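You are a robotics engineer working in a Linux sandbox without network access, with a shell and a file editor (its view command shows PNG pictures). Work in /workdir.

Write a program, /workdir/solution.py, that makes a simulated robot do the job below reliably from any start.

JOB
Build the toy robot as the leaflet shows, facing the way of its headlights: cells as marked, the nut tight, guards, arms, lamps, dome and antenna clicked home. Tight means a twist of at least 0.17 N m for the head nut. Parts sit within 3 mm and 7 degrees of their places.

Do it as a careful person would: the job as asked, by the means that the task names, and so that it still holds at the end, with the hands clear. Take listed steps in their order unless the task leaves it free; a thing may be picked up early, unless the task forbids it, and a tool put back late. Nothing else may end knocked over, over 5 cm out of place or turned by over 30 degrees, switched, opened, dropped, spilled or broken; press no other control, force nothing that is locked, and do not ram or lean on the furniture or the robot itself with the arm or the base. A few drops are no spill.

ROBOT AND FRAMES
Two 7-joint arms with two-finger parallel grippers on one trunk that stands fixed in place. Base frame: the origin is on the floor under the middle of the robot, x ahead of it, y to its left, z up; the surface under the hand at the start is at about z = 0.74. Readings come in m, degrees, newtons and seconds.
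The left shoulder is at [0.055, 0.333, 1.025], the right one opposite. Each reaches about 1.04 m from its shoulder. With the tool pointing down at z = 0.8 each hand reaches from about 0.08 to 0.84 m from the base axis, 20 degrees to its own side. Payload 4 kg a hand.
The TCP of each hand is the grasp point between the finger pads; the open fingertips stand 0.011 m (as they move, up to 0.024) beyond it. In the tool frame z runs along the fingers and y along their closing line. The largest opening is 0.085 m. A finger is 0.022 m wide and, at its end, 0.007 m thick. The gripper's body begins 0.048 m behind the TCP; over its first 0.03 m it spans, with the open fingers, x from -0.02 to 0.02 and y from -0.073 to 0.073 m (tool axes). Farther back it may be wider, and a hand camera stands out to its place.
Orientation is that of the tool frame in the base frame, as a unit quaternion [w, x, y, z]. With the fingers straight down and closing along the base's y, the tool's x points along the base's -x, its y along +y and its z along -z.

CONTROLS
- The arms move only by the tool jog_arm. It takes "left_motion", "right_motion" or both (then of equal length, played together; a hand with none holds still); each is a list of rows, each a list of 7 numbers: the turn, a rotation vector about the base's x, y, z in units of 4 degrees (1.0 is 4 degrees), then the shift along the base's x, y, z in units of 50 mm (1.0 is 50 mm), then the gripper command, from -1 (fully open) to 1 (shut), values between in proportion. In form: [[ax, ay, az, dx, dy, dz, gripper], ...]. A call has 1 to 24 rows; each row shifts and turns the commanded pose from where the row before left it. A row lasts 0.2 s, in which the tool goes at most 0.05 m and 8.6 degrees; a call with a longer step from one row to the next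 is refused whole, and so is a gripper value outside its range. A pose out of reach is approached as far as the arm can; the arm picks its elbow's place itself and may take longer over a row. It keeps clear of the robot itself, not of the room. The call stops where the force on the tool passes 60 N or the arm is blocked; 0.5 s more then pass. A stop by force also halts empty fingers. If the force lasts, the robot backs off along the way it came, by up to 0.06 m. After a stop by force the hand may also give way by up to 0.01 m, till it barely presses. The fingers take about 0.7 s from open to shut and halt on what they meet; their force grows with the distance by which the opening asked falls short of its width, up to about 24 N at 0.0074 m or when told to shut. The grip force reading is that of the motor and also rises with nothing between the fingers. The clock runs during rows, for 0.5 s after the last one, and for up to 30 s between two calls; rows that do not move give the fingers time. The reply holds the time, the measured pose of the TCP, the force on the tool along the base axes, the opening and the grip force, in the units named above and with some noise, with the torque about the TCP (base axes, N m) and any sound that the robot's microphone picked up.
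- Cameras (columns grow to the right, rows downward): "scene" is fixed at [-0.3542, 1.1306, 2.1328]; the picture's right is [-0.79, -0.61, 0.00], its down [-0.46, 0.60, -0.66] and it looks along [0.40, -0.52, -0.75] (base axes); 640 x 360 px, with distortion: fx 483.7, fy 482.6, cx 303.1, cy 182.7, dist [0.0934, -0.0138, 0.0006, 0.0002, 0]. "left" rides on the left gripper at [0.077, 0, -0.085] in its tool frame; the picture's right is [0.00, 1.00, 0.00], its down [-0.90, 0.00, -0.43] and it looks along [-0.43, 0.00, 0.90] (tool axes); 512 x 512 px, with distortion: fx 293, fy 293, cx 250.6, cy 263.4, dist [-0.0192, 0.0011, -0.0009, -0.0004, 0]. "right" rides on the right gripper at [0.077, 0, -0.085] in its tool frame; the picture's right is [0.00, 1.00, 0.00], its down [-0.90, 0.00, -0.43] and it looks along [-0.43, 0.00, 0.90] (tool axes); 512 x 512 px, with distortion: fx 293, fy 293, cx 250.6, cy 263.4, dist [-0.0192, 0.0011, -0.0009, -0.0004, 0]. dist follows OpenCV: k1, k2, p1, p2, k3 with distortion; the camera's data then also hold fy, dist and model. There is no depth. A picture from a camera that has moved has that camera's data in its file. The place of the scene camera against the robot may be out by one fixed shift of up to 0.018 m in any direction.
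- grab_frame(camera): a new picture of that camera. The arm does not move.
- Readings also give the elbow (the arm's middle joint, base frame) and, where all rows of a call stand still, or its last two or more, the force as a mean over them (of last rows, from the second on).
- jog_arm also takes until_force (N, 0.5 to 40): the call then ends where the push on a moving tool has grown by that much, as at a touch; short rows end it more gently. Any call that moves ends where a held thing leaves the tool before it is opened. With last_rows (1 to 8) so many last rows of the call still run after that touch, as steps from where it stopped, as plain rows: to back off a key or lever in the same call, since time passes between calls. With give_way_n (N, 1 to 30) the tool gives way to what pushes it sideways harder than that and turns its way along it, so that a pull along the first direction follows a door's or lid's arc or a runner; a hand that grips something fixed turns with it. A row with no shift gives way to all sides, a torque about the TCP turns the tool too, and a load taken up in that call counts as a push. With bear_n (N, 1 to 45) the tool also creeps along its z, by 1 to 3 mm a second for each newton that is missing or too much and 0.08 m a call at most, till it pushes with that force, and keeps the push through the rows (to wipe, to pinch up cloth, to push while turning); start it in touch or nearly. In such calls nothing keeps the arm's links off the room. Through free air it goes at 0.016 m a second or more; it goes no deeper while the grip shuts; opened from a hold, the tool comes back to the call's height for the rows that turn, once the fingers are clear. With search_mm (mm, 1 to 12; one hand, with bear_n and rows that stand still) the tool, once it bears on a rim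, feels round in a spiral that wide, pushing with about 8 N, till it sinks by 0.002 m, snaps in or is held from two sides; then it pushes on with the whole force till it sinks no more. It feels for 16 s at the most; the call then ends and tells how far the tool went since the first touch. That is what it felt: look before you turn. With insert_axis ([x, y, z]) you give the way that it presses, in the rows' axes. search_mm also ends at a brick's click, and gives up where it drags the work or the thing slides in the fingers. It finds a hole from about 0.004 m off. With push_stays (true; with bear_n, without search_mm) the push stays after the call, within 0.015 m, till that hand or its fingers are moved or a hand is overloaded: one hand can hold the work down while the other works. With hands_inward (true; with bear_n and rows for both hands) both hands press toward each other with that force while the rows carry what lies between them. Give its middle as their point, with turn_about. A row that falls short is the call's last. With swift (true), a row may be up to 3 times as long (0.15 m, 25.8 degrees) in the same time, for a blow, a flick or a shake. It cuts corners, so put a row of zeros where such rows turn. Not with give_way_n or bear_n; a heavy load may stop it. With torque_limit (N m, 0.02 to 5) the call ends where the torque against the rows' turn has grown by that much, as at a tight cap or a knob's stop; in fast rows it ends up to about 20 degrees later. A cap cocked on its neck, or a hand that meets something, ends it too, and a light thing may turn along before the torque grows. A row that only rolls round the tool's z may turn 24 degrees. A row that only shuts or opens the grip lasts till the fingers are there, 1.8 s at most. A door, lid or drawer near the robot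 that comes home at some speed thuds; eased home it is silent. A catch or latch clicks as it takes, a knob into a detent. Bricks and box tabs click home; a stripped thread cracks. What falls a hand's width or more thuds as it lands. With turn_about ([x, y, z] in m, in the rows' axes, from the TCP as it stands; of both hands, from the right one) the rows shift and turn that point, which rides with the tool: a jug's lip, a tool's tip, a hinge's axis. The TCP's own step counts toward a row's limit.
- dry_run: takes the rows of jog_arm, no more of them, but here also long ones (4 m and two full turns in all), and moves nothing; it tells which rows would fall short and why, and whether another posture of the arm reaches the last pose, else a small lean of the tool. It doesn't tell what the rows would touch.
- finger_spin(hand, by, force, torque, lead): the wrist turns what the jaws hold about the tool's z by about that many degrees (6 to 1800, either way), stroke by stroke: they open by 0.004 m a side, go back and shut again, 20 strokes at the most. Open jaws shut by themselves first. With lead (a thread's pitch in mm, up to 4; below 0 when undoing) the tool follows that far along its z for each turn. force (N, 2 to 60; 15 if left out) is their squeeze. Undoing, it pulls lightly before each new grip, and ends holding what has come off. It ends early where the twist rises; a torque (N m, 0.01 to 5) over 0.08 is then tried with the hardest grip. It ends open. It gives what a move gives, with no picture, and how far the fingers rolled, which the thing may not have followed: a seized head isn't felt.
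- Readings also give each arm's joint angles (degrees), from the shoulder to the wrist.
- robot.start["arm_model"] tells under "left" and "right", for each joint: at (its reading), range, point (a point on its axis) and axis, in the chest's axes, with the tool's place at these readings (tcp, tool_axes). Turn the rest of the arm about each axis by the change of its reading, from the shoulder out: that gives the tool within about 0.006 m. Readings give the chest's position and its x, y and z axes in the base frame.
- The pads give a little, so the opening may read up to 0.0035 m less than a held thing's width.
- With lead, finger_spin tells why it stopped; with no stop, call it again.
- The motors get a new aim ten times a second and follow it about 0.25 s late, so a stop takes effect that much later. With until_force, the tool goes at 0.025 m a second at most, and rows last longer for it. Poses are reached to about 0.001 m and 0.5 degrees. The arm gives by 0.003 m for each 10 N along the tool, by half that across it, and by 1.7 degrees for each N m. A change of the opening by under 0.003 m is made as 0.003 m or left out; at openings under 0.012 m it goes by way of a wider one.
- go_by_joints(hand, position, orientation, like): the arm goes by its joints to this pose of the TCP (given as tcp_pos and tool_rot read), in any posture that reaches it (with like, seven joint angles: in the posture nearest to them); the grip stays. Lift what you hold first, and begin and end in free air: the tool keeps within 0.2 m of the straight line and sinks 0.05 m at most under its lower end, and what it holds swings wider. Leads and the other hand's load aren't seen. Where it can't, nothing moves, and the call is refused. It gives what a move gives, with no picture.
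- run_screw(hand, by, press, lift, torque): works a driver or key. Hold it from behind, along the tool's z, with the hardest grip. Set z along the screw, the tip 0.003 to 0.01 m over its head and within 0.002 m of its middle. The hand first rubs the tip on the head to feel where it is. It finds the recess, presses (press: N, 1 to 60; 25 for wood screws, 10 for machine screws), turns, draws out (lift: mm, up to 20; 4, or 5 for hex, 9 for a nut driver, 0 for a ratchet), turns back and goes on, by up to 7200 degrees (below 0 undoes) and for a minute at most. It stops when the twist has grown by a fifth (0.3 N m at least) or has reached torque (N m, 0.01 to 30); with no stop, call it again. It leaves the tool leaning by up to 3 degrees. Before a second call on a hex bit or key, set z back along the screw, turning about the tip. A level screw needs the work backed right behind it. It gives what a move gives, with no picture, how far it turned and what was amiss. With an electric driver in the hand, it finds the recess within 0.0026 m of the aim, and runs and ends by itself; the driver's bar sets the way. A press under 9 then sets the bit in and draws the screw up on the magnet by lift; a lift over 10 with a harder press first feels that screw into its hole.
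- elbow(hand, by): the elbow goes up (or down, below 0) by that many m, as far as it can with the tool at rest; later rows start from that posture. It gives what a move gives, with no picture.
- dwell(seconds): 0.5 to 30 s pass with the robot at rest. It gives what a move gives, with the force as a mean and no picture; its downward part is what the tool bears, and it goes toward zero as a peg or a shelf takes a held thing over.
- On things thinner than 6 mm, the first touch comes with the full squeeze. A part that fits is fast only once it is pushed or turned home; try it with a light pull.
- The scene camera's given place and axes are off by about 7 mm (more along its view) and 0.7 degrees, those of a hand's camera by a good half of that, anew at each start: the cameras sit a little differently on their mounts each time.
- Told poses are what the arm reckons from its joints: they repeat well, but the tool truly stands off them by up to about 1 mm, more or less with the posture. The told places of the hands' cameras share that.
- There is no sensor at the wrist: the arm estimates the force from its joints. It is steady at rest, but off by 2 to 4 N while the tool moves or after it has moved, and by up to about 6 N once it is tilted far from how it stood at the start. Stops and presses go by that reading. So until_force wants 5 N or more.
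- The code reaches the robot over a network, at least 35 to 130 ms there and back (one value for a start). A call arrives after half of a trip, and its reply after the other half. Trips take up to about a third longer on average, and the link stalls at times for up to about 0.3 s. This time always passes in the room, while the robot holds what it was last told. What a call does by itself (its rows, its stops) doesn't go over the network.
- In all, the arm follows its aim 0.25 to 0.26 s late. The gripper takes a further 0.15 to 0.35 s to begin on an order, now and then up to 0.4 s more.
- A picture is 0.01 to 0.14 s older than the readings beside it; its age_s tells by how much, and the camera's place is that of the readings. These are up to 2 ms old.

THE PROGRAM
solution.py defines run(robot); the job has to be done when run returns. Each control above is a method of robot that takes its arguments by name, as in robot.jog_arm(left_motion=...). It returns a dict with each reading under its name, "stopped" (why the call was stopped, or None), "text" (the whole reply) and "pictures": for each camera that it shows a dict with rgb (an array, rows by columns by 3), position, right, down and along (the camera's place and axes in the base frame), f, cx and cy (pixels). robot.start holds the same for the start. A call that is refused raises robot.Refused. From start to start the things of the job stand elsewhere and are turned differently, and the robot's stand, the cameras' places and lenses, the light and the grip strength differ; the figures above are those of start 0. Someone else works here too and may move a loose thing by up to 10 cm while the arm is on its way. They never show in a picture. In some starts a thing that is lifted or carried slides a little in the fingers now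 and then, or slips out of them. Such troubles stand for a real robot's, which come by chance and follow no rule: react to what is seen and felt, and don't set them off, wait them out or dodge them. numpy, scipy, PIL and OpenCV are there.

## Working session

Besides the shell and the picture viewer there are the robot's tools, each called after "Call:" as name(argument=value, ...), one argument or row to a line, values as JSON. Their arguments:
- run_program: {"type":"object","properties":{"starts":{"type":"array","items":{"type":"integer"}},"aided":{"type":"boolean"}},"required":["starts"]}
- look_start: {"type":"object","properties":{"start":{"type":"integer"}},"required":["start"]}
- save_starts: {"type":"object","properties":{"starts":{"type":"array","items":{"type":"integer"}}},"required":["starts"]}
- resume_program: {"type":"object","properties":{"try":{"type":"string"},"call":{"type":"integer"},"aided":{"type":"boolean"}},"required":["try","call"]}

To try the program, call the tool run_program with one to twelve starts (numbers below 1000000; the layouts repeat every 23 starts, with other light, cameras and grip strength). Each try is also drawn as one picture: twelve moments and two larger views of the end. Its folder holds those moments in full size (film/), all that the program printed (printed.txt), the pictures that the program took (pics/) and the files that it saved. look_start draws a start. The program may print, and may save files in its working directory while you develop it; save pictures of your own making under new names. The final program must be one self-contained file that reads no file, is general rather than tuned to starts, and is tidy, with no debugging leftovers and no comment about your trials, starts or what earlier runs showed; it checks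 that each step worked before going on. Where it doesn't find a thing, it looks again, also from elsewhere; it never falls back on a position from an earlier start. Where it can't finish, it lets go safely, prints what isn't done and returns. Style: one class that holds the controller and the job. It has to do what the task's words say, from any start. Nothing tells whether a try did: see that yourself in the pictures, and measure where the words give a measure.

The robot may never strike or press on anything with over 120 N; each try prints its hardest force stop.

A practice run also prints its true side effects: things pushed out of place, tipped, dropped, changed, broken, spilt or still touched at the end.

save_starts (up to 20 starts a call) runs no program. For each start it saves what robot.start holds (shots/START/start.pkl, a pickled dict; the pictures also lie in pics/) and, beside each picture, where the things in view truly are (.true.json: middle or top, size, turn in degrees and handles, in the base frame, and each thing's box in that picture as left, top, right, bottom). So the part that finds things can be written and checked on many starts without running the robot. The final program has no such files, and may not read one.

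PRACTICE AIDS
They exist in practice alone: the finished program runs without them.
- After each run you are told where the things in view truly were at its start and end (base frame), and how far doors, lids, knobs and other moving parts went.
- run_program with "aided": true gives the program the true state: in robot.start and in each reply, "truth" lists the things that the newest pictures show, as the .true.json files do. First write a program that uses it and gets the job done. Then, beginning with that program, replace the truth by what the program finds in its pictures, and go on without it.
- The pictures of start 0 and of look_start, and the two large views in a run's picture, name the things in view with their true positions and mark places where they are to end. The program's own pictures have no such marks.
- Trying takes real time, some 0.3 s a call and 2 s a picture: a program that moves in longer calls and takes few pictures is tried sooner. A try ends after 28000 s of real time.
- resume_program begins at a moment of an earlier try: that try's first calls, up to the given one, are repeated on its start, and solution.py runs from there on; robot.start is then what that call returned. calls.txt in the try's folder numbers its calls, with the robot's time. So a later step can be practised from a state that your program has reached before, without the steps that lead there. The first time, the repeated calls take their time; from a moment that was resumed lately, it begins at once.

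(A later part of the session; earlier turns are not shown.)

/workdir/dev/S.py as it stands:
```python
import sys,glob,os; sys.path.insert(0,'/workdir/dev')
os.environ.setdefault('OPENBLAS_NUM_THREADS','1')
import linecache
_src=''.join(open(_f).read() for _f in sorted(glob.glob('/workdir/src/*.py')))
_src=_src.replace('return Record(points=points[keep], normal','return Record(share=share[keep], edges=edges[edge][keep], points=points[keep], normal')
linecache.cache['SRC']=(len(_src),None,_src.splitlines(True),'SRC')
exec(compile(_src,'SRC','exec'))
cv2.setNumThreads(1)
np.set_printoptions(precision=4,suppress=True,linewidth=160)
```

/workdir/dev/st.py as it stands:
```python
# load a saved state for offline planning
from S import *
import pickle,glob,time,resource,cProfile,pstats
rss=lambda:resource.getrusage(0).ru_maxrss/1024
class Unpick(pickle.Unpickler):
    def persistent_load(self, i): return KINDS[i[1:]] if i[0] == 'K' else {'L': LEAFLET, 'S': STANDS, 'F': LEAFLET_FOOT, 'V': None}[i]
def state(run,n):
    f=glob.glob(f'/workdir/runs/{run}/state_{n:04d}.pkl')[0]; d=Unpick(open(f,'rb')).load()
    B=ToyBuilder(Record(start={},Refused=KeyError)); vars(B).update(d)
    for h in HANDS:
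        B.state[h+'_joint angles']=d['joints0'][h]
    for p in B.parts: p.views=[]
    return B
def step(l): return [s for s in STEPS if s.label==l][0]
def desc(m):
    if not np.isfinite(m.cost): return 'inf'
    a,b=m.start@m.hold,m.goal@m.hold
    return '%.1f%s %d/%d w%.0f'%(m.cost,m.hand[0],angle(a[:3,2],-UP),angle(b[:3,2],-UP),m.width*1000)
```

```bash
cd /workdir; cat src/h_find.py; cat src/a_head.py
```

```text
# ---------------------------------------------------------------- finding things on the bench

SIDES = [np.eye(4), turn(0, 90), turn(0, -90), turn(1, 90), turn(1, -90), turn(0, 180)]
ROUND = 24


def come_to_rest(shape, side):
    """The orientation into which a shape falls from one of its sides."""
    tips = turn(2, np.arange(0, 360, 30)) @ turn(1, 1) @ turn(2, -np.arange(0, 360, 30))
    for _ in range(40):
        tries = np.r_[[side], tips @ side]
        side = tries[np.argmin(np.max(tries[:, 2, :3] @ (shape.middle - shape.corners).T, axis=1) + 3e-5 * (np.arange(13) > 0))]
    return side


def kind_of(name, key, spins, common, rare, count=1, reversible=False):
    """A part's telling material, how many turns about z leave it the same, which of the SIDES it often lies on and
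    which after a fall, and whether it is the same upside down."""
    shape = SHAPES[name]
    rests = [come_to_rest(shape, SIDES[int(k)]) for k in common + rare]
    return Record(name=name, shape=shape, key=MATERIAL[key], spins=spins, count=count, sides=rests, common=rests[:len(common)] or rests,
                  reversal=shift(2 * shape.centre[2] * UP) @ SIDES[5] if reversible else np.eye(4))


KINDS = {row[0]: kind_of(*row) for row in (
    ("base", "grey", 1, "0", ""), ("torso", "blue", 1, "0", "135"), ("cover", "blue", 2, "0", "135"), ("head", "grey", 1, "0", "35"),
    ("guard", "red", 2, "0", "15", 2), ("panel", "cream", 1, "", "4"), ("antenna", "red", ROUND, "", "1"),
    ("waist ring", "black", ROUND, "0", "1", 1, True), ("arm", "black", 1, "012", "35", 2), ("cell", "navy", ROUND, "01", "5", 2),
    ("dome", "orange", ROUND, "0", "15"), ("backpack", "gold", 1, "0134", ""), ("neck ring", "brass", ROUND, "0", "1", 1, True),
    ("nut", "brass", ROUND, "015", ""), ("claw", "red", 1, "0", "134", 2, True),
    ("green lamp", "green", ROUND, "01", ""), ("red lamp", "red", ROUND, "01", ""))}
# Turns that leave a part's outline the same, but not its face.
TWINS = {**dict.fromkeys(("base", "torso", "head", "panel"), turn(2, 180)), "backpack": shift(0, 0, 0.05) @ turn(0, 180)}
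PANEL_TURNS = shift(27.15 * MM * UP) @ turn(0, np.arange(0, 360, 90)) @ shift(-27.15 * MM * UP)
HOMES = {"panel": shift(np.r_[PANEL_SLOT, 0] * MM) @ turn(2, 180), "antenna": shift(np.r_[ANTENNA_BLOCK, 0] * MM)}
BENCH = np.array([(-0.183, -0.61), (0.34, 0.58)])


def lookup(view, points, table):
    """The entries of a picture-sized table under world points; zero out of view."""
    pixels, depth = project(view, points)
    pixels[depth < 0.02] = -9
    return cv2.remap(table, np.clip(pixels, -9, 999).astype(np.float32), None, cv2.INTER_NEAREST)


def uncovered(view, bodies):
    """The pixels that show neither the fingers nor one of the bodies."""
    size = view.image.shape[1::-1]
    free = render(view, list(bodies) + [(view.fingers, view.tool)], np.r_[0, 0, size], 2).face < 0
    return cv2.erode(cv2.resize(free.astype(np.float32), size, interpolation=cv2.INTER_NEAREST), np.ones((3, 3)))


def inland(mat, points):
    """How far points are within the part of the table where things may lie."""
    local = moved(inverse(mat), points)[..., :2]
    return np.minimum(local - BENCH[0], BENCH[1] - local).min(-1)


def on_bench(view, mat):
    size = view.image.shape[1::-1]
    pixels = np.stack(np.meshgrid(np.arange(1.5, size[0], 4), np.arange(1.5, size[1], 4)), axis=-1)
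    return cv2.resize(np.float32(inland(mat, at_height(view, pixels, TABLE_TOP)) > 0), size)


def best_border(views, places, inside, outside):
    """The place that has wood on the outside of a border and none on its inside."""
    score = np.zeros(len(places))
    for view in views:
        wood = (cv2.blur(COLOUR_FITS[view.tones, MATERIAL["wood"]], (3, 3)) + 1) * uncovered(view, [])
        for k in range(0, len(places), 4000):
            within, beyond = (lookup(view, moved(places[k:k + 4000], side), wood) for side in (inside, outside))
            score[k:k + 4000] += np.sum((beyond - within) * (within * beyond > 0), axis=1)
    return places[np.argmax(score)]


def grid_of(xs, ys, z, yaws):
    x, y, yaw = np.reshape(np.meshgrid(xs, ys, yaws), (3, -1))
    places = turn(2, yaw)
    places[:, :3, 3] = np.c_[x, y, np.full(len(x), z)]
    return places


def border(half_x, half_y, count):
    """Points along a rectangle's four sides."""
    corners = oblong(half_x, half_y)
    points = np.linspace(corners, np.roll(corners, -1, axis=0), count + 2)[1:-1].reshape(-1, 2)
    return np.c_[points, np.zeros(len(points))] * MM


def find_mat(views):
    places = grid_of(np.arange(0.3, 0.68, 0.008), np.arange(-0.14, 0.26, 0.008), MAT_TOP, (-3, -1.5, 0, 1.5, 3))
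    guess = best_border(views, places, border(131, 421, 12), border(149, 439, 12))
    return fit(MAT, guess, certainty((0.01, 0.01, 1e-4), (0.02, 0.02, 2)), views, [], (8, 4, 2))


def find_leaflet(views, mat):
    card = turn(1, -65) @ shift(0.15, 0, 0)
    inside, outside = (moved(card, border(150 + d, 220 + d, 8)) for d in (-12, 12))
    places = mat @ grid_of(np.arange(0.1, 0.46, 0.012), np.arange(-0.5, 0.5, 0.012), TABLE_TOP - MAT_TOP, np.arange(-42, 43, 4))
    guess = best_border(views, places, inside, outside)
    return fit(LEAFLET, guess, certainty((0.01, 0.01, 0.001), (0.1, 0.1, 3)), views, [], (8, 5, 3))


def floor_under(mat, points):
    local = moved(inverse(mat), points)
    return np.where(np.all(np.abs(local[..., :2]) < np.multiply(MAT_HALF, MM), axis=-1), MAT_TOP, TABLE_TOP)


def standing(shape, orientation, spot):
    """A shape in the given orientation with its middle over a spot and its lowest point on it."""
    R = orientation[:3, :3]
    return pose(spot - np.r_[(R @ shape.middle)[:2], np.min(shape.corners @ R[2])], R)


def settled(shape, T, mat):
    """The pose in which a part comes to rest below T, and how sure that makes it; over the mat's edge it tips."""
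    middle = moved(T, shape.middle)
    local = moved(inverse(mat), middle)
    beyond = np.abs(local[:2]) - np.multiply(MAT_HALF, MM)
    edge = mat @ turn(2, 90 * np.argmax(beyond) + 180 * (local[np.argmax(beyond)] < 0))
    stance = 0.06 if shape.radius > 0.1 else 2 * MM  # the toy tips as soon as one of its tracks is off
    tips = np.arange(0, 33, 2) if -stance < beyond.max() < shape.radius else np.zeros(1)
    tipped = shift(middle) @ edge @ turn(1, tips) @ inverse(edge)
    tipped[:, :3, 3] = middle
    tipped = tipped @ shift(-middle) @ T
    points = moved(tipped, shape.cloud)
    lift = np.max(floor_under(mat, points) - points[..., 2], axis=1)
    best = np.argmin(lift + 1e-5 * tips)
    level = np.ptp(floor_under(mat, points[best] + 2 * MM * np.sign(points[best] - middle))) == 0
    prior = certainty((0.01, 0.01, 3e-4), (1.0, 1.0, 20)) if level else certainty((0.01, 0.01, 0.003), (4, 10, 20), edge)
    return shift(0, 0, lift[best]) @ tipped[best], prior


def footing(T, mat, metres, degrees, play=1.0):
    """The toy's pose at the place of T, where it leans only if a track is beside the mat, and how sure that is."""
    rest = settled(SHAPES["base"], pose(T[:3, 3], turn(2, heading(T))), mat)[0]
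    if angle(rest[:3, 2], UP) > 1:
        rest, play = T if angle(T[:3, 2], rest[:3, 2]) < 2 else rest, 5.0
    return rest, certainty((metres, metres, 0.7 * MM * play), (0.15 * play, 0.15 * play, degrees))


def stand_of(kind, mat):
    """A list with a part's pose in its stand, if it has one."""
    return [mat @ HOMES[kind.name]] if kind.name in HOMES else []


def hot_spots(kind, views, mat):
    """Places on the bench that show a part's telling colour, the likeliest first."""
    shape, step = kind.shape, 4 * MM
    x, y = np.meshgrid(*[np.arange(*ends, step) for ends in BENCH.T])
    points = moved(mat, np.stack([x, y, np.full(x.shape, min(abs(shape.middle[2]), 0.03) + 2 * MM)], axis=-1))
    heat = sum(lookup(v, points, np.maximum(COLOUR_ODDS[v.tones, kind.key] - 1, 0) * v.free) for v in views)
    heat = heat / np.maximum(sum(lookup(v, points, v.free) for v in views), 1)
    size = min(shape.radius, 0.06) / step
    heat = cv2.GaussianBlur(heat, (0, 0), 0.45 * size)
    peaks = (heat == ndimage.maximum_filter(heat, int(1.5 * size))) & (heat > 0.08 * heat.max() + 0.01)
    return points[peaks][np.argsort(-heat[peaks])]


def guesses_at(kind, spot, views, mat, sides):
    """A part on each side and in each heading, slid about a spot to where its colours suit best; best first."""
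    shape = kind.shape
    size = min(shape.radius, 0.075)
    scale, half, slide = size / 15, 22, 12
    offsets = np.moveaxis(np.mgrid[-half - slide:half + slide + 1, -half - slide:half + slide + 1], 0, -1)
    points = spot + scale * np.stack([offsets[..., 1], -offsets[..., 0], 0 * offsets[..., 0]], axis=-1)
    merit = lambda v: lookup(v, points[half:-half, half:-half], v.free).mean() / np.linalg.norm(v.camera[:3, 3] - spot) ** 2
    layers = []
    for view in sorted(views, key=merit)[-2:]:
        eye = view.camera[:3, 3]
        overhead = Record(camera=pose(eye, turn(0, 180)), focal=np.full(2, (eye[2] - spot[2]) / scale),
                          centre=half + (eye - spot)[:2] * (1, -1) / scale)
        odds = {m: lookup(view, points, COLOUR_ODDS[view.tones, m] * view.free) for m in np.unique(shape.materials)}
        layers.append((overhead, odds))
    guesses = []
    for side in sides:
        for yaw in np.arange(0, 360 / (kind.spins if abs(side[2, 2]) > 0.9 else 1), 15):
            T = standing(shape, turn(2, yaw) @ side, np.r_[spot[:2], floor_under(mat, spot)])
            score = 0
            for overhead, odds in layers:
                drawn = render(overhead, [(shape, T)], np.array([0, 0, 2 * half + 1, 2 * half + 1]))
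                materials = drawn.materials[drawn.face]
                score = score + sum(cv2.matchTemplate(odds[m], np.float32(materials == m), cv2.TM_CCORR) for m in odds)
            row, column = np.unravel_index(np.argmax(score), score.shape)
            guesses.append((score.max(), shift((column - slide) * scale, (slide - row) * scale, 0) @ T))
    return [T for _, T in sorted(guesses, key=lambda guess: -guess[0])]


def difference(kind, A, B):
    """The angle between two poses of a part, where turns that leave it the same don't count."""
    spins = kind.spins
    if spins == ROUND:
        return angle(A[:3, 2], B[:3, 2])
    return min(apart(A @ turn(2, 360 * k / spins), B)[1] for k in range(spins))


def contrast(views, shape, T, rivals, bodies):
    """The colour evidence for and against a shape at T, from the pixels that would differ with the rivals in its stead."""
    gains = [np.zeros(0)]
    for view in views:
        box = window(view, shape, T, 4)
        if box is not None:
            others = bystanders(view, shape, T, bodies) + [(view.fingers, view.tool)]
            this, that = (drawn.materials[drawn.face] for drawn in (render(view, some + others, box) for some in ([(shape, T)], rivals)))
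            patch = np.s_[box[1]:box[3], box[0]:box[2]]
            differ = ndimage.binary_erosion(this != that, np.ones((2, 2))) & (view.image[patch].max(2) < 250)
            fits = COLOUR_FITS[view.tones[patch][differ]]
            fits[:, MATERIAL["other"]] = np.maximum(fits[:, MATERIAL["mat"]], fits[:, MATERIAL["wood"]])
            gains.append(fits[np.arange(len(fits)), this[differ]] - fits[np.arange(len(fits)), that[differ]])
    gains = np.concatenate(gains)
    return gains[gains > 0].sum(), -gains[gains < 0].sum()


def judged(shape, guess, prior, views, bodies, reaches=(7, 4, 2.5, 1.5), start=None):
    """A fit with its colour evidence, its score in log odds, and its merit, which is near 1 for a true find."""
    found = fit(shape, guess, prior, views, bodies, reaches, start)
    pro, contra = contrast(found.views, shape, found.T, [], bodies)
    strayed = offset(found.T, guess)
    found.share, found.evidence = (pro + 1) / (pro + contra + 2), pro + contra
    found.score = found.support + 0.15 * (pro - contra) - strayed @ prior @ strayed / 2
    found.merit = (found.match + found.share) / 1.2 - 0.5
    return found


def lead_of(best, rivals):
    """How far a score is ahead of its rivals, in units of what chance makes of it; it is plain beyond 1."""
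    return (best.score - max(rival.score for rival in rivals)) / np.sqrt(2 * abs(best.score) + 20)


def socket_proof(T, views):
    """Evidence that the backpack's socket, a dark spot, is at the end where T has it."""
    total = 0.0
    for view, (sign, end) in itertools.product(views, ((1, T), (-1, T @ TWINS["backpack"]))):
        spots = moved(end, np.c_[np.r_[circle(1.5, 6), np.zeros((1, 2)), circle(6.5, 8)], np.full(15, 50)] * MM)
        to_eye = view.camera[:3, 3] - spots[6]
        size = view.focal[0] * 6.4 * MM * (end[:3, 2] @ to_eye) / (to_eye @ to_eye)
        grey = lookup(view, spots[None], np.float32(view.image.sum(2)) * view.free)[0]
        if size > 2 and grey.min() > 0:
            total += sign * np.clip(0.78 - grey[:7].min() / np.median(grey[7:]), -0.2, 0.3) * (size - 2) * 2
    return total


def twin_proof(kind, T, views, bodies):
    """Evidence that a part is as at T, not as its twin; it is plain beyond 1 or -1."""
    if kind.name == "backpack":
        return socket_proof(T, views)
    return np.subtract(*contrast(views, kind.shape, T, [(kind.shape, T @ TWINS[kind.name])], bodies)) / 150


def identify(kind, spot, views, bodies, mat, sides, known=()):
    """The pose at a spot that the views bear out best, with its lead; their free pixels must be marked."""
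    twin = TWINS.get(kind.name, kind.reversal)
    differs = lambda A, B: min(difference(kind, A, B), difference(kind, A @ twin, B)) > 30
    homes = [home for home in stand_of(kind, mat) if np.linalg.norm((home[:3, 3] - spot)[:2]) < 0.03]
    stood = lambda T: (pose(np.r_[T[:2, 3], MAT_TOP], T), certainty((0.002, 0.002, 0.0006), (3, 3, 2)))
    judge = lambda T: judged(kind.shape, *(stood(T) if homes and T[2, 2] > 0.9 else settled(kind.shape, T, mat)), views, bodies)
    guesses, rivals = guesses_at(kind, spot, views, mat, sides), []
    for k, T in enumerate(guesses):
        new_side = all(angle(T[2, :3], other[2, :3]) > 30 for other in rivals)
        if all(differs(T, other) for other in rivals) and (new_side or len(rivals) < 4 and k < 40):
            rivals.append(T)
    fits = [judge(T) for T in [*known, *homes, *rivals]]
    best = max(fits, key=lambda found: found.score)
    pivot = shift(moved(best.T, kind.shape.centre))
    fits += [judge(pivot @ turn(2, yaw) @ inverse(pivot) @ best.T) for yaw in (0, -12, 12, 180)]
    best = max(fits, key=lambda found: found.score)
    lead = lead_of(best, [Record(score=0)] + [found for found in fits if differs(found.T, best.T)])
    if kind.name in TWINS:
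        proof = twin_proof(kind, best.T, best.views, bodies)
        best, lead = judge(best.T @ twin) if proof < 0 else best, min(lead, abs(proof))
    elif best.T[2, 2] < -0.5:
        best.T = best.T @ twin
    best.lead = lead
    return best


def in_fingers(shape, hold, width, view, bodies, doubt):
    """The pose of a held part that a view bears out best. It may have slid; the farther it would have swung, the
    poorer the fit must be, and the plainer the lead."""
    local = moved(inverse(hold), shape.cloud)
    outside = np.maximum(np.abs(local[:, ::2] - (0, finger_tip(width) - 18 * MM)) - (11 * MM, 18 * MM), 0).sum(1)
    gap = outside - np.abs(local[:, 1])
    pivot = view.tool @ shift(local[gap < gap.min() + 1.5 * MM].mean(0) * (1, 0, 1))
    guess = view.tool @ inverse(hold)
    lever, fall = pivot[:3, 3] - guess[:3, 3], np.degrees(np.arctan2(-view.tool[2, 0], -view.tool[2, 2]))

    def tried(across, along, swung, swings, slides, ways=(0,)):
        fits = []
        for way, swing, slide in itertools.product(ways, swings, slides):
            frame = pivot @ turn(1, way)
            start = frame @ shift(slide * MM * UP) @ turn(1, swing) @ inverse(frame) @ guess
            prior = certainty((across * MM, 0.25 * MM, along * MM), (1, swung, 1), frame, lever)
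            fits.append(judged(shape, guess, prior, [view], bodies, start=start))
        return max(fits, key=lambda found: found.score)

    best = tried(0.8, 1.0, 2, (0,), (0,))
    for good, lead, *search_for in ((np.inf, 0.6, 1.0, 4, 2.5, (0,), (-4, 0, 4, 8), (0, fall)[:1 + (abs(fall) > 15)]),
                                    (np.inf if doubt else 0.85, 1.0, 3, 4, 12, (0, -8, 8, -18, 18), (0, -4, 5)),
                                    (0.7, 2.5, 4, 5, 40, (-30, 30, -45, 45, -62, 62, -80, 80), (0, -4, 5))):
        if best.merit < good and lead_of(other := tried(*search_for), [best]) > lead:
            best = other
    return best


def on_seat(shape, seat, depth, play, views, bodies):
    """The pose at or over a seat that the views bear out best, whether that is home, and the lead of that answer."""
    fits = []
    for up in np.r_[np.arange(0, min(depth + 3 * MM, 0.024), 4 * MM), np.arange(0.024, depth + 3 * MM, 7 * MM)]:
        if up < 0.024 or max(found.merit for found in fits) < 0.85:
            fits.append(judged(shape, shift(up * UP) @ seat, certainty((0.0007, 0.0007, 0.002), (2, 2, 3)), views, bodies, (4, 2.5, 1.5)))
            fits[-1].home = np.all(np.less(apart(fits[-1].T, seat), (play, 5)))
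    best = max(fits, key=lambda found: found.score)
    best.lead = lead_of(best, [Record(score=0)] + [found for found in fits if found.home != best.home])
    return best


def mark_free(views, bodies, mat):
    for view in views:
        view.free = uncovered(view, bodies) * on_bench(view, mat)


def search(kind, views, bodies, mat, sides):
    """The best find of a part anywhere on the bench, among what the bodies leave uncovered."""
    mark_free(views, bodies, mat)
    best = Record(merit=0, lead=0)
    for spot in [home[:3, 3] for home in stand_of(kind, mat)] + list(hot_spots(kind, views, mat)[:5]):
        found = identify(kind, spot, views, bodies, mat, sides)
        if found.score > 0 and inland(mat, moved(found.T, kind.shape.middle)) > 0:
            found.merit -= 0.5 * np.exp(-found.score / 100) * (kind.name == "panel")  # the bare mat has its colour, too
            best = max(best, found, key=lambda found: found.merit)
        if best.merit > 0.85 or best.merit > 0.6 and kind.name in HOMES and best.T[2, 2] > 0.9:
            break
    return best
"""Builds the toy robot of the leaflet with two arms and their hand cameras."""
import contextlib
import functools
import itertools
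from types import SimpleNamespace as Record

import cv2
import numpy as np
from scipy import linalg, ndimage
from scipy.sparse.csgraph import dijkstra
from scipy.spatial.distance import cdist
from scipy.spatial.transform import Rotation

MM = 0.001
UP = np.array([0.0, 0.0, 1.0])
HANDS = ("left", "right")
OTHER = {"left": "right", "right": "left"}
TABLE_TOP, MAT_TOP = 0.740, 0.748


# ---------------------------------------------------------------- rigid poses (4 x 4, metres)

def unit(v):
    v = np.asarray(v, float)
    return v / np.maximum(np.linalg.norm(v, axis=-1, keepdims=True), 1e-12)


def turn(axis, degrees):
    """Pose(s) turned about the coordinate axis 0, 1 or 2."""
    a = np.radians(degrees)
    T = np.tile(np.eye(4), np.shape(a) + (1, 1))
    i, j = (axis + 1) % 3, (axis + 2) % 3
    T[..., i, i] = T[..., j, j] = np.cos(a)
    T[..., j, i], T[..., i, j] = np.sin(a), -np.sin(a)
    return T


def shift(x, y=None, z=None):
    T = np.eye(4)
    T[:3, 3] = x if y is None else (x, y, z)
    return T


def pose(position, rotation):
    T = shift(position)
    T[:3, :3] = rotation[:3, :3]
    return T


def inverse(T):
    return np.linalg.inv(T)


def moved(T, points):
    return np.asarray(points) @ np.swapaxes(T[..., :3, :3], -1, -2) + (T[:3, 3] if T.ndim == 2 else T[:, None, :3, 3])


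def nudged(T, step):
    """T shifted, and turned about its own origin, along the world's axes."""
    return pose(T[:3, 3] + step[:3], Rotation.from_rotvec(step[3:]).as_matrix() @ T[:3, :3])


def offset(A, B):
    """The step for which nudged(B, step) is A."""
    return np.r_[A[:3, 3] - B[:3, 3], Rotation.from_matrix(A[:3, :3] @ B[:3, :3].T).as_rotvec()]


def apart(A, B):
    """Distance and angle in degrees between two poses."""
    step = offset(A, B)
    return np.linalg.norm(step[:3]), np.degrees(np.linalg.norm(step[3:]))


def angle(a, b):
    return np.degrees(np.arccos(np.clip(np.sum(unit(a) * unit(b), axis=-1), -1, 1)))


def aligning(a, b):
    """The least turn that takes direction a to direction b."""
    return pose(np.zeros(3), Rotation.align_vectors([unit(b)], [unit(a)])[0].as_matrix())


def bearing(direction):
    return np.degrees(np.arctan2(direction[1], direction[0]))


def heading(T):
    return bearing(T[:, 0])


def slope(yaw, descent):
    """The direction towards yaw that goes down by so many degrees."""
    return (turn(2, yaw) @ turn(1, descent))[:3, 0]


def downward(yaw, lean=0.0):
    """The tool pointing down with its camera looking towards yaw; it leans that way too."""
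    return turn(2, yaw) @ turn(1, 180.0 - lean)


def eased(rows):
    """Shares of a way for steps of at most one of its rows, shorter at the two ends."""
    count = int(np.ceil(rows + 1e-6))
    return np.r_[0.35, 1:count, count - 0.35, count] / count if count > 1 else np.ones(1)


def between(A, B, stride):
    """Poses on the straight way from A to B."""
    distance, degrees = apart(B, A)
    return [nudged(A, share * offset(B, A)) for share in eased(max(distance / stride, degrees / 8))]
```

```bash
cd /workdir/dev; cat q10.py; python q10.py 2>&1 | tail -70; cat q11.py; cat q4.py; cat vw.py
```

```text
import re,glob,numpy as np,collections
c=collections.Counter()
for f in sorted(glob.glob('/workdir/runs/01[2-9]_*/log.txt')+glob.glob('/workdir/runs/02*/log.txt')):
    L=open(f).read().split('\n')
    for i,l in enumerate(L):
        m=re.match(r'  take (.*?) (left|right) cost (\S+) lean (\S+) open (\d+).* up (\d+)->(\d+) tip \[(.*)\]',l)
        if m:
            tip=np.array(m.group(8).split(),float); nxt=[]
            for k in L[i+1:i+14]:
                if k.startswith('  take ') or k.startswith('=='): break
                nxt.append(k)
            sd=any('SET DOWN' in k for k in nxt[:4]); slip=any('slipped' in k for k in nxt) and not any('INJ' in k for k in nxt)
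            if m.group(1)=='arm': c[('end' if tip[0]>53 else 'mid', 'down' if sd else 'toy','slip' if slip else '')]+=1
            if sd and abs(int(m.group(6))-int(m.group(7)))>25:
                ins=[k for k in nxt if 'inspect' in k]
                print(f[14:-8],m.group(1),m.group(2),'c',m.group(3),'lean',m.group(4),'open',m.group(5),'up',m.group(6),m.group(7),tip,ins[-1][4:60] if len(ins)>1 else nxt[-1][:70])
print(c)
012_start108 guard left c 11.3 lean 28/33 open 37 up 31 0 [-8.  1.  8.] v15 inspect [-0.2 1.3 0.2 | 0.5 0.4 0.2] m=1.11 lead 11.
012_start110 backpack right c 4.5 lean 27/63 open 40 up 90 0 [ 4.  8. 26.] v45 inspect [-0.6 0.5 0.1 | -0.2 0.0 0.3] m=1.14 lead 5.
013_start119 green lamp left c 7.5 lean 46/45 open 25 up 91 0 [3. 0. 3.] v87 inspect [0.2 1.2 0.1 | 0.5 -0.1 -0.0] m=1.16 lead 3.
013_start120 nut right c 11.2 lean 54/36 open 36 up 180 90 [7. 0. 5.] v138 inspect [0.7 -0.7 -0.0 | -0.2 -0.4 0.6] m=1.01 lead
013_start120 nut left c 4.1 lean 45/45 open 36 up 90 0 [-3.  0. 11.] v141 inspect [0.2 0.1 0.0 | 0.1 -0.1 0.0] m=1.09 lead 1.
013_start122 backpack right c 7.0 lean 1/72 open 40 up 90 18 [  4. -12.  46.]   !! SETBACK RuntimeError('the backpack slipped out of the fingers') [
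013_start122 backpack right c 8.5 lean 45/45 open 40 up 90 0 [  5. -10.   7.] v48 inspect [-0.6 -1.2 0.3 | -0.2 -0.7 -0.2] m=1.06 lead
013_start125 nut right c 3.8 lean 17/51 open 30 up 89 30 [3. 0. 8.] v64 inspect [2.0 -3.2 0.1 | 0.7 1.1 -0.0] m=1.05 lead 2.
013_start125 green lamp left c 7.2 lean 0/72 open 25 up 90 18 [-3.  0. 16.] v97 inspect [2.0 3.8 0.0 | 0.6 0.3 -0.0] m=1.13 lead 4.0
013_start130 red lamp right c 7.1 lean 35/54 open 25 up 89 0 [0. 0. 4.] v102 inspect [1.8 -0.1 0.2 | 0.3 -5.0 -0.0] m=1.16 lead 
013_start130 dome right c 3.8 lean 46/45 open 53 up 169 90 [-8.  0. 18.] v112 inspect [53.4 -34.8 0.1 | -4.7 2.3 -171.7] m=0.77 l
013_start130 dome left c 3.7 lean 65/18 open 53 up 169 90 [ 6.  0. 15.] v116 inspect [50.8 -7.3 -0.0 | -4.7 -0.7 -103.4] m=0.91 
013_start130 dome left c 3.7 lean 58/27 open 53 up 169 90 [ 7.  0. 16.] v120 inspect [6.3 -61.1 -0.2 | 0.0 0.9 176.8] m=0.86 lea
013_start130 dome right c 3.6 lean 62/18 open 53 up 168 90 [ 6.  0. 12.] v125 inspect [11.8 -3.6 13.0 | 34.3 71.7 -3.1] m=1.00 le
013_start130 dome right c 3.6 lean 35/45 open 53 up 170 90 [-9.  0. 19.]   !! SETBACK RuntimeError('the dome slipped out of the fingers') ['fet
013_start130 dome right c 3.7 lean 63/18 open 53 up 169 90 [ 6.  0. 15.] v131 inspect [1.0 1.1 0.1 | 0.2 0.3 -0.2] m=0.96 lead 2.
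013_start132 backpack left c 4.4 lean 36/54 open 40 up 90 0 [ 5. -7. 25.] v54 inspect [-0.4 0.5 0.2 | -0.1 -0.0 -1.0] m=1.09 lead 
019_start138 backpack right c 3.6 lean 35/54 open 47 up 89 0 [-2. -0. 28.] v48 inspect [0.4 0.5 -0.1 | 0.1 0.4 -0.2] m=1.13 lead 1.
019_start138 green lamp left c 6.6 lean 25/63 open 25 up 88 0 [-2.  0.  5.] v99 inspect [0.4 -0.4 0.0 | -0.4 0.1 -0.0] m=1.14 lead 3
019_start141 arm right c 8.8 lean 8/60 open 22 up 90 30 [33. -2. 11.] v73 inspect [0.0 -1.6 11.3 | -90.3 -1.4 -1.6] m=0.99 lea
019_start141 arm left c 9.5 lean 23/51 open 22 up 90 18 [35. -1. 10.] v76 inspect [3.7 2.2 11.2 | -46.8 77.1 -1.5] m=1.06 lead
019_start141 arm left c 9.7 lean 23/51 open 22 up 90 18 [27. -1. 10.] v79 inspect [-2.9 -3.6 -0.1 | 0.1 -0.5 0.0] m=1.05 lead 
019_start141 green lamp right c 5.2 lean 8/63 open 20 up 89 18 [-5.  0. 13.] v101 inspect [-2.0 2.3 0.1 | 1.2 0.4 0.0] m=1.16 lead 4.
019_start146 green lamp right c 8.0 lean 54/36 open 25 up 90 0 [5. 0. 3.] v98 inspect [-0.9 -0.8 0.0 | 0.0 0.1 -0.0] m=1.16 lead 4
019_start149 nut left c 4.0 lean 29/63 open 36 up 92 0 [-5.  0. 13.] v59 inspect [-0.2 0.2 -0.1 | -0.4 0.9 0.0] m=0.93 lead 2
019_start150 backpack right c 4.3 lean 63/27 open 40 up 90 0 [ 5. -1. 22.] v46 inspect [0.8 -0.2 0.0 | 0.2 -0.2 0.1] m=1.08 lead 3.
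019_start151 green lamp right c 5.2 lean 9/51 open 25 up 90 30 [2. 0. 6.] v87 inspect [-2.4 2.2 0.0 | 0.1 0.1 -0.0] m=1.17 lead 4.
019_start155 guard right c 5.7 lean 9/20 open 37 up 29 0 [-0.  0.  7.] v16 inspect [-0.2 -1.1 0.9 | -0.4 0.2 0.1] m=1.13 lead 6
019_start158 green lamp left c 6.4 lean 9/69 open 25 up 90 30 [-3.  0.  4.] v97 inspect [-5.1 -1.9 0.0 | -0.0 0.0 -0.0] m=1.15 lead 
019_start158 red lamp right c 6.2 lean 10/63 open 20 up 91 18 [-2.  0.  4.] v104 inspect [-1.8 3.0 0.1 | 0.7 -0.1 0.0] m=1.15 lead 4
020_start165 green lamp left c 8.2 lean 46/45 open 25 up 91 0 [3. 0. 3.] v101 inspect [0.5 1.4 0.1 | 0.4 -0.3 0.0] m=1.16 lead 4.
020_start166 claw left c 4.9 lean 10/18 open 56 up 27 0 [14. -2.  7.] v89 inspect [0.1 -0.1 0.1 | 0.0 0.4 0.3] m=1.06 lead 6.1
020_start168 backpack right c 6.3 lean 0/72 open 40 up 90 18 [ 4. -9. 46.] v44 inspect [-8.0 -4.0 0.1 | 0.4 -0.1 0.1] m=1.03 lead 5
020_start171 nut right c 4.9 lean 1/60 open 36 up 91 30 [-3.  0. 18.] v63 inspect [5.0 -2.4 -0.0 | 0.9 2.3 -0.0] m=0.88 lead 1
020_start171 green lamp left c 7.5 lean 0/72 open 25 up 90 18 [-3.  0. 16.] v94 inspect [2.4 2.8 0.0 | 0.9 0.1 -0.0] m=1.16 lead 2.8
020_start173 red lamp left c 6.0 lean 27/45 open 25 up 90 18 [-0.  0.  2.] v100 inspect [0.9 1.6 0.2 | 0.2 -0.5 0.0] m=1.17 lead 3.
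020_start175 nut right c 4.7 lean 11/63 open 36 up 92 18 [-3.  0.  8.]   !! SETBACK RuntimeError('the nut slipped out of the fingers') ['fetc
020_start175 nut left c 11.0 lean 63/27 open 36 up 180 90 [5. 0. 4.] v65 inspect [-1.0 -3.6 0.4 | -0.3 0.5 0.6] m=1.04 lead 1
020_start175 nut right c 3.6 lean 28/63 open 36 up 91 0 [-5.  0. 13.]   !! SETBACK RuntimeError('the nut slipped out of the fingers') ['fetc
020_start175 nut left c 4.1 lean 27/63 open 36 up 90 0 [-5.  0. 13.] v71 inspect [0.2 -0.7 -0.0 | 0.5 -0.2 0.0] m=0.99 lead 1
020_start175 arm right c 7.0 lean 23/51 open 22 up 90 18 [33. -2. 10.] v95 inspect [0.4 2.3 11.2 | -89.8 -1.6 -1.8] m=0.96 lead
020_start175 arm left c 7.5 lean 23/51 open 22 up 90 18 [35. -1. 10.]   !! SETBACK RuntimeError('the arm slipped out of the fingers') ['fetc
020_start175 arm right c 12.0 lean 22/50 open 22 up 178 108 [33. -1. 14.] v101 inspect [18.9 -11.0 10.6 | 44.7 77.2 1.8] m=1.03 le
020_start175 arm right c 11.8 lean 21/50 open 22 up 179 108 [27. -1. 14.] v104 inspect [18.8 -11.3 10.5 | 42.9 77.9 4.0] m=0.99 le
020_start175 arm left c 11.8 lean 21/50 open 22 up 178 108 [27. -1. 14.] v107 inspect [18.6 -10.7 10.7 | 44.2 77.5 2.7] m=1.04 le
020_start175 arm left c 12.0 lean 21/50 open 22 up 179 108 [33. -1. 14.] v113 inspect [18.0 -10.6 10.6 | 43.5 77.9 3.7] m=0.98 le
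020_start175 arm right c 11.8 lean 21/50 open 22 up 178 108 [27. -1. 14.] v116 inspect [-5.3 3.3 0.2 | -1.8 0.9 -2.0] m=0.97 lead 
020_start175 arm left c 7.8 lean 23/51 open 22 up 90 18 [35. -1. 10.] v119 inspect [1.9 -0.7 11.3 | 43.0 79.0 -0.8] m=1.02 lea
020_start175 arm right c 7.1 lean 23/51 open 22 up 90 18 [33. -2. 10.]   !! SETBACK RuntimeError('the arm slipped out of the fingers') ['fetc
020_start175 arm right c 7.5 lean 23/51 open 22 up 91 18 [35.  1. 10.] v125 inspect [1.0 -1.0 11.2 | -46.5 -77.3 1.4] m=0.92 le
020_start175 arm left c 8.1 lean 23/51 open 22 up 90 18 [35.  1. 10.] v128 inspect [-1.2 -0.3 11.4 | 44.1 -78.5 2.3] m=1.01 le
020_start175 arm left c 8.2 lean 25/51 open 22 up 90 18 [27.  1. 10.] v131 inspect [5.2 3.3 -0.0 | -0.5 0.3 7.4] m=1.08 lead 4
020_start177 guard right c 6.3 lean 14/22 open 37 up 30 0 [ 0. -1.  5.]   !! SETBACK RuntimeError('the guard slipped out of the fingers') ['fe
020_start177 nut left c 5.2 lean 28/63 open 36 up 91 0 [-5.  0. 13.] v68 inspect [-1.0 -0.5 -0.1 | -0.1 -0.5 0.0] m=1.05 lead
020_start177 green lamp right c 8.8 lean 36/54 open 20 up 90 0 [0. 0. 4.] v97 inspect [-1.8 0.6 0.4 | -0.4 6.8 -0.0] m=1.16 lead 4
020_start177 red lamp right c 5.9 lean 11/63 open 25 up 92 18 [-3.  0.  8.] v107 inspect [2.3 -1.4 0.0 | -0.3 -0.6 -0.0] m=1.15 lead
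020_start179 backpack right c 4.5 lean 27/63 open 40 up 90 0 [ 4.  8. 26.] v44 inspect [0.0 -0.2 0.2 | -0.2 -0.1 0.2] m=1.13 lead 5
020_start179 red lamp right c 6.4 lean 27/45 open 25 up 90 18 [0. 0. 6.] v95 inspect [-2.0 0.6 0.2 | 0.3 0.3 0.0] m=1.17 lead 3.4
Counter({('mid', 'toy', ''): 50, ('end', 'toy', ''): 19, ('mid', 'down', ''): 18, ('end', 'toy', 'slip'): 2, ('mid', 'down', 'slip'): 2})
from vw import *
from st import state
import S
B=state('020_start175',681)
parts=list(B.toy.values()); before=B.toy['base'].T
whole=joined([(p.kind.shape,inverse(before)@p.T) for p in parts])
print(whole.middle,whole.centre,whole.radius,len(whole.cloud))
others=B.bodies(*parts)
for ns in ((87,88,89,90),(134,135,136,137),(148,149,150,151)):
    views=[loadv(175,n) for n in ns]
    for v in views: v.slack=4e-4
    kind=Record(**{**vars(KINDS['base']),'shape':whole})
    mark_free(views,others,B.mat)
    t=time.time()
    for spot in hot_spots(kind,views,B.mat)[:5]:
        f=identify(kind,spot,views,others,B.mat,SIDES[:1])
        print(spot.round(3),'->',f.T[:3,3].round(3),round(heading(f.T)),'tilt %.1f merit %.2f score %.0f'%(angle(f.T[:3,2],UP),f.merit,f.score))
    print(time.time()-t)
from st import *
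import sys,re
label=sys.argv[1]
for f in sorted(glob.glob('/workdir/runs/01[39]*/log.txt')):
    m=re.search(r'== %s  #(\d+)'%label,open(f).read())
    if not m: continue
    run=f.split('/')[-2]; B=state(run,int(m.group(1))); st=step(label); parts=[p for p in B.loose(st.kind) if p.T is not None]
    if not parts: continue
    part=parts[0]; part.shunned=[]; room=B.room(part); d=B.best_fitting(st,part,room,part.T)
    if not np.isfinite(d.cost): print(run,'inf'); continue
    tool=d.goal@d.hold; eye=(inverse(B.toy['base'].T)@tool@MOUNT)[:3,3]
    print(run,desc(d),'tipz %.0f'%(d.hold[2,3]*1000),'eye',(eye*1000).round(),'j6',postures(d.hand,shift(0,0,.017)@tool)[0,5].round(),'toy',round(heading(B.toy['base'].T)))
from V import *
import glob,sys
def rdir(run): return glob.glob(f'/workdir/runs/*{run}')[-1] if not str(run).isdigit() else sorted(glob.glob(f'/workdir/runs/*_start{run}'))[-1]
def loadv(run,n,tag='*'):
    run=rdir(run)
    f=sorted(glob.glob(f'{run}/v{n:03d}_{tag}.pkl'))[0]; d=pickle.load(open(f,'rb'))
    v=Record(image=cv2.imread(f'{run}/v{n:03d}.png')[:,:,::-1].copy(),camera=d['camera'],tool=d['tool'],focal=d['focal'],centre=d['centre'],white=d['white'],hand=d['hand'],fingers=fing(round(d['width'],4)),slack=5e-5,play=np.zeros(7),width=d['width'],n=n)
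    v.tones=colour_index(v,v.image).astype(np.int32); v.tag=d['tag']; v.parts=d['parts']; v.mat=d['fixtures'][-1] if d['fixtures'] else None; v.fix=[(LEAFLET,d['fixtures'][0]),(STANDS,v.mat)] if d['fixtures'] else []
    v.focus=[(n,T) for n,T,f in d['parts'] if f]; v.others=[(SHAPES[n],T) for n,T,f in d['parts'] if not f]; v.toy=d.get('toy')
    return v
def show(run,n,half=None,size=400,at=None,plain=False,c=None,gam=0.7):
    v=loadv(run,n); name,T=v.focus[0] if v.focus else ('nut',shift(c if c is not None else moved(v.tool,(0,0,.06)))); sh=SHAPES[name]
    if not v.focus: plain=True; half=half or .05
    c=moved(T,sh.centre if at is None else np.array(at)*MM) if c is None else np.array(c)
    near=[(s,U) for s,U in v.others if np.linalg.norm(moved(U,s.centre)-c)<s.radius+(half or sh.radius)]
    im=draw(v,[(sh,T if not plain else shift(0,0,5)@T)]+([] if plain else near),c,half or sh.radius*1.4,size,gam=gam)
    return label(im,f'{run} v{n} {v.tag}')
def sheet(ims,name='a',cols=3):
    ims=ims+[ims[0]*0]*(-len(ims)%cols)
    cv2.imwrite(f'/workdir/view/{name}.png',np.vstack([np.hstack(ims[i:i+cols]) for i in range(0,len(ims),cols)]))
if __name__=='__main__':
    # vw.py run:n,n,n[p] ...   p = plain
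    ims=[]; size=400; cols=4
    for a in sys.argv[1:]:
        if a.startswith('size='): size=int(a[5:]); cols=1600//size; continue
        run,ns=a.split(':')
        for n in ns.split(','): ims.append(show(run,int(n.rstrip('p')),plain=n.endswith('p'),size=size))
    sheet(ims,'a',min(cols,len(ims)))
```

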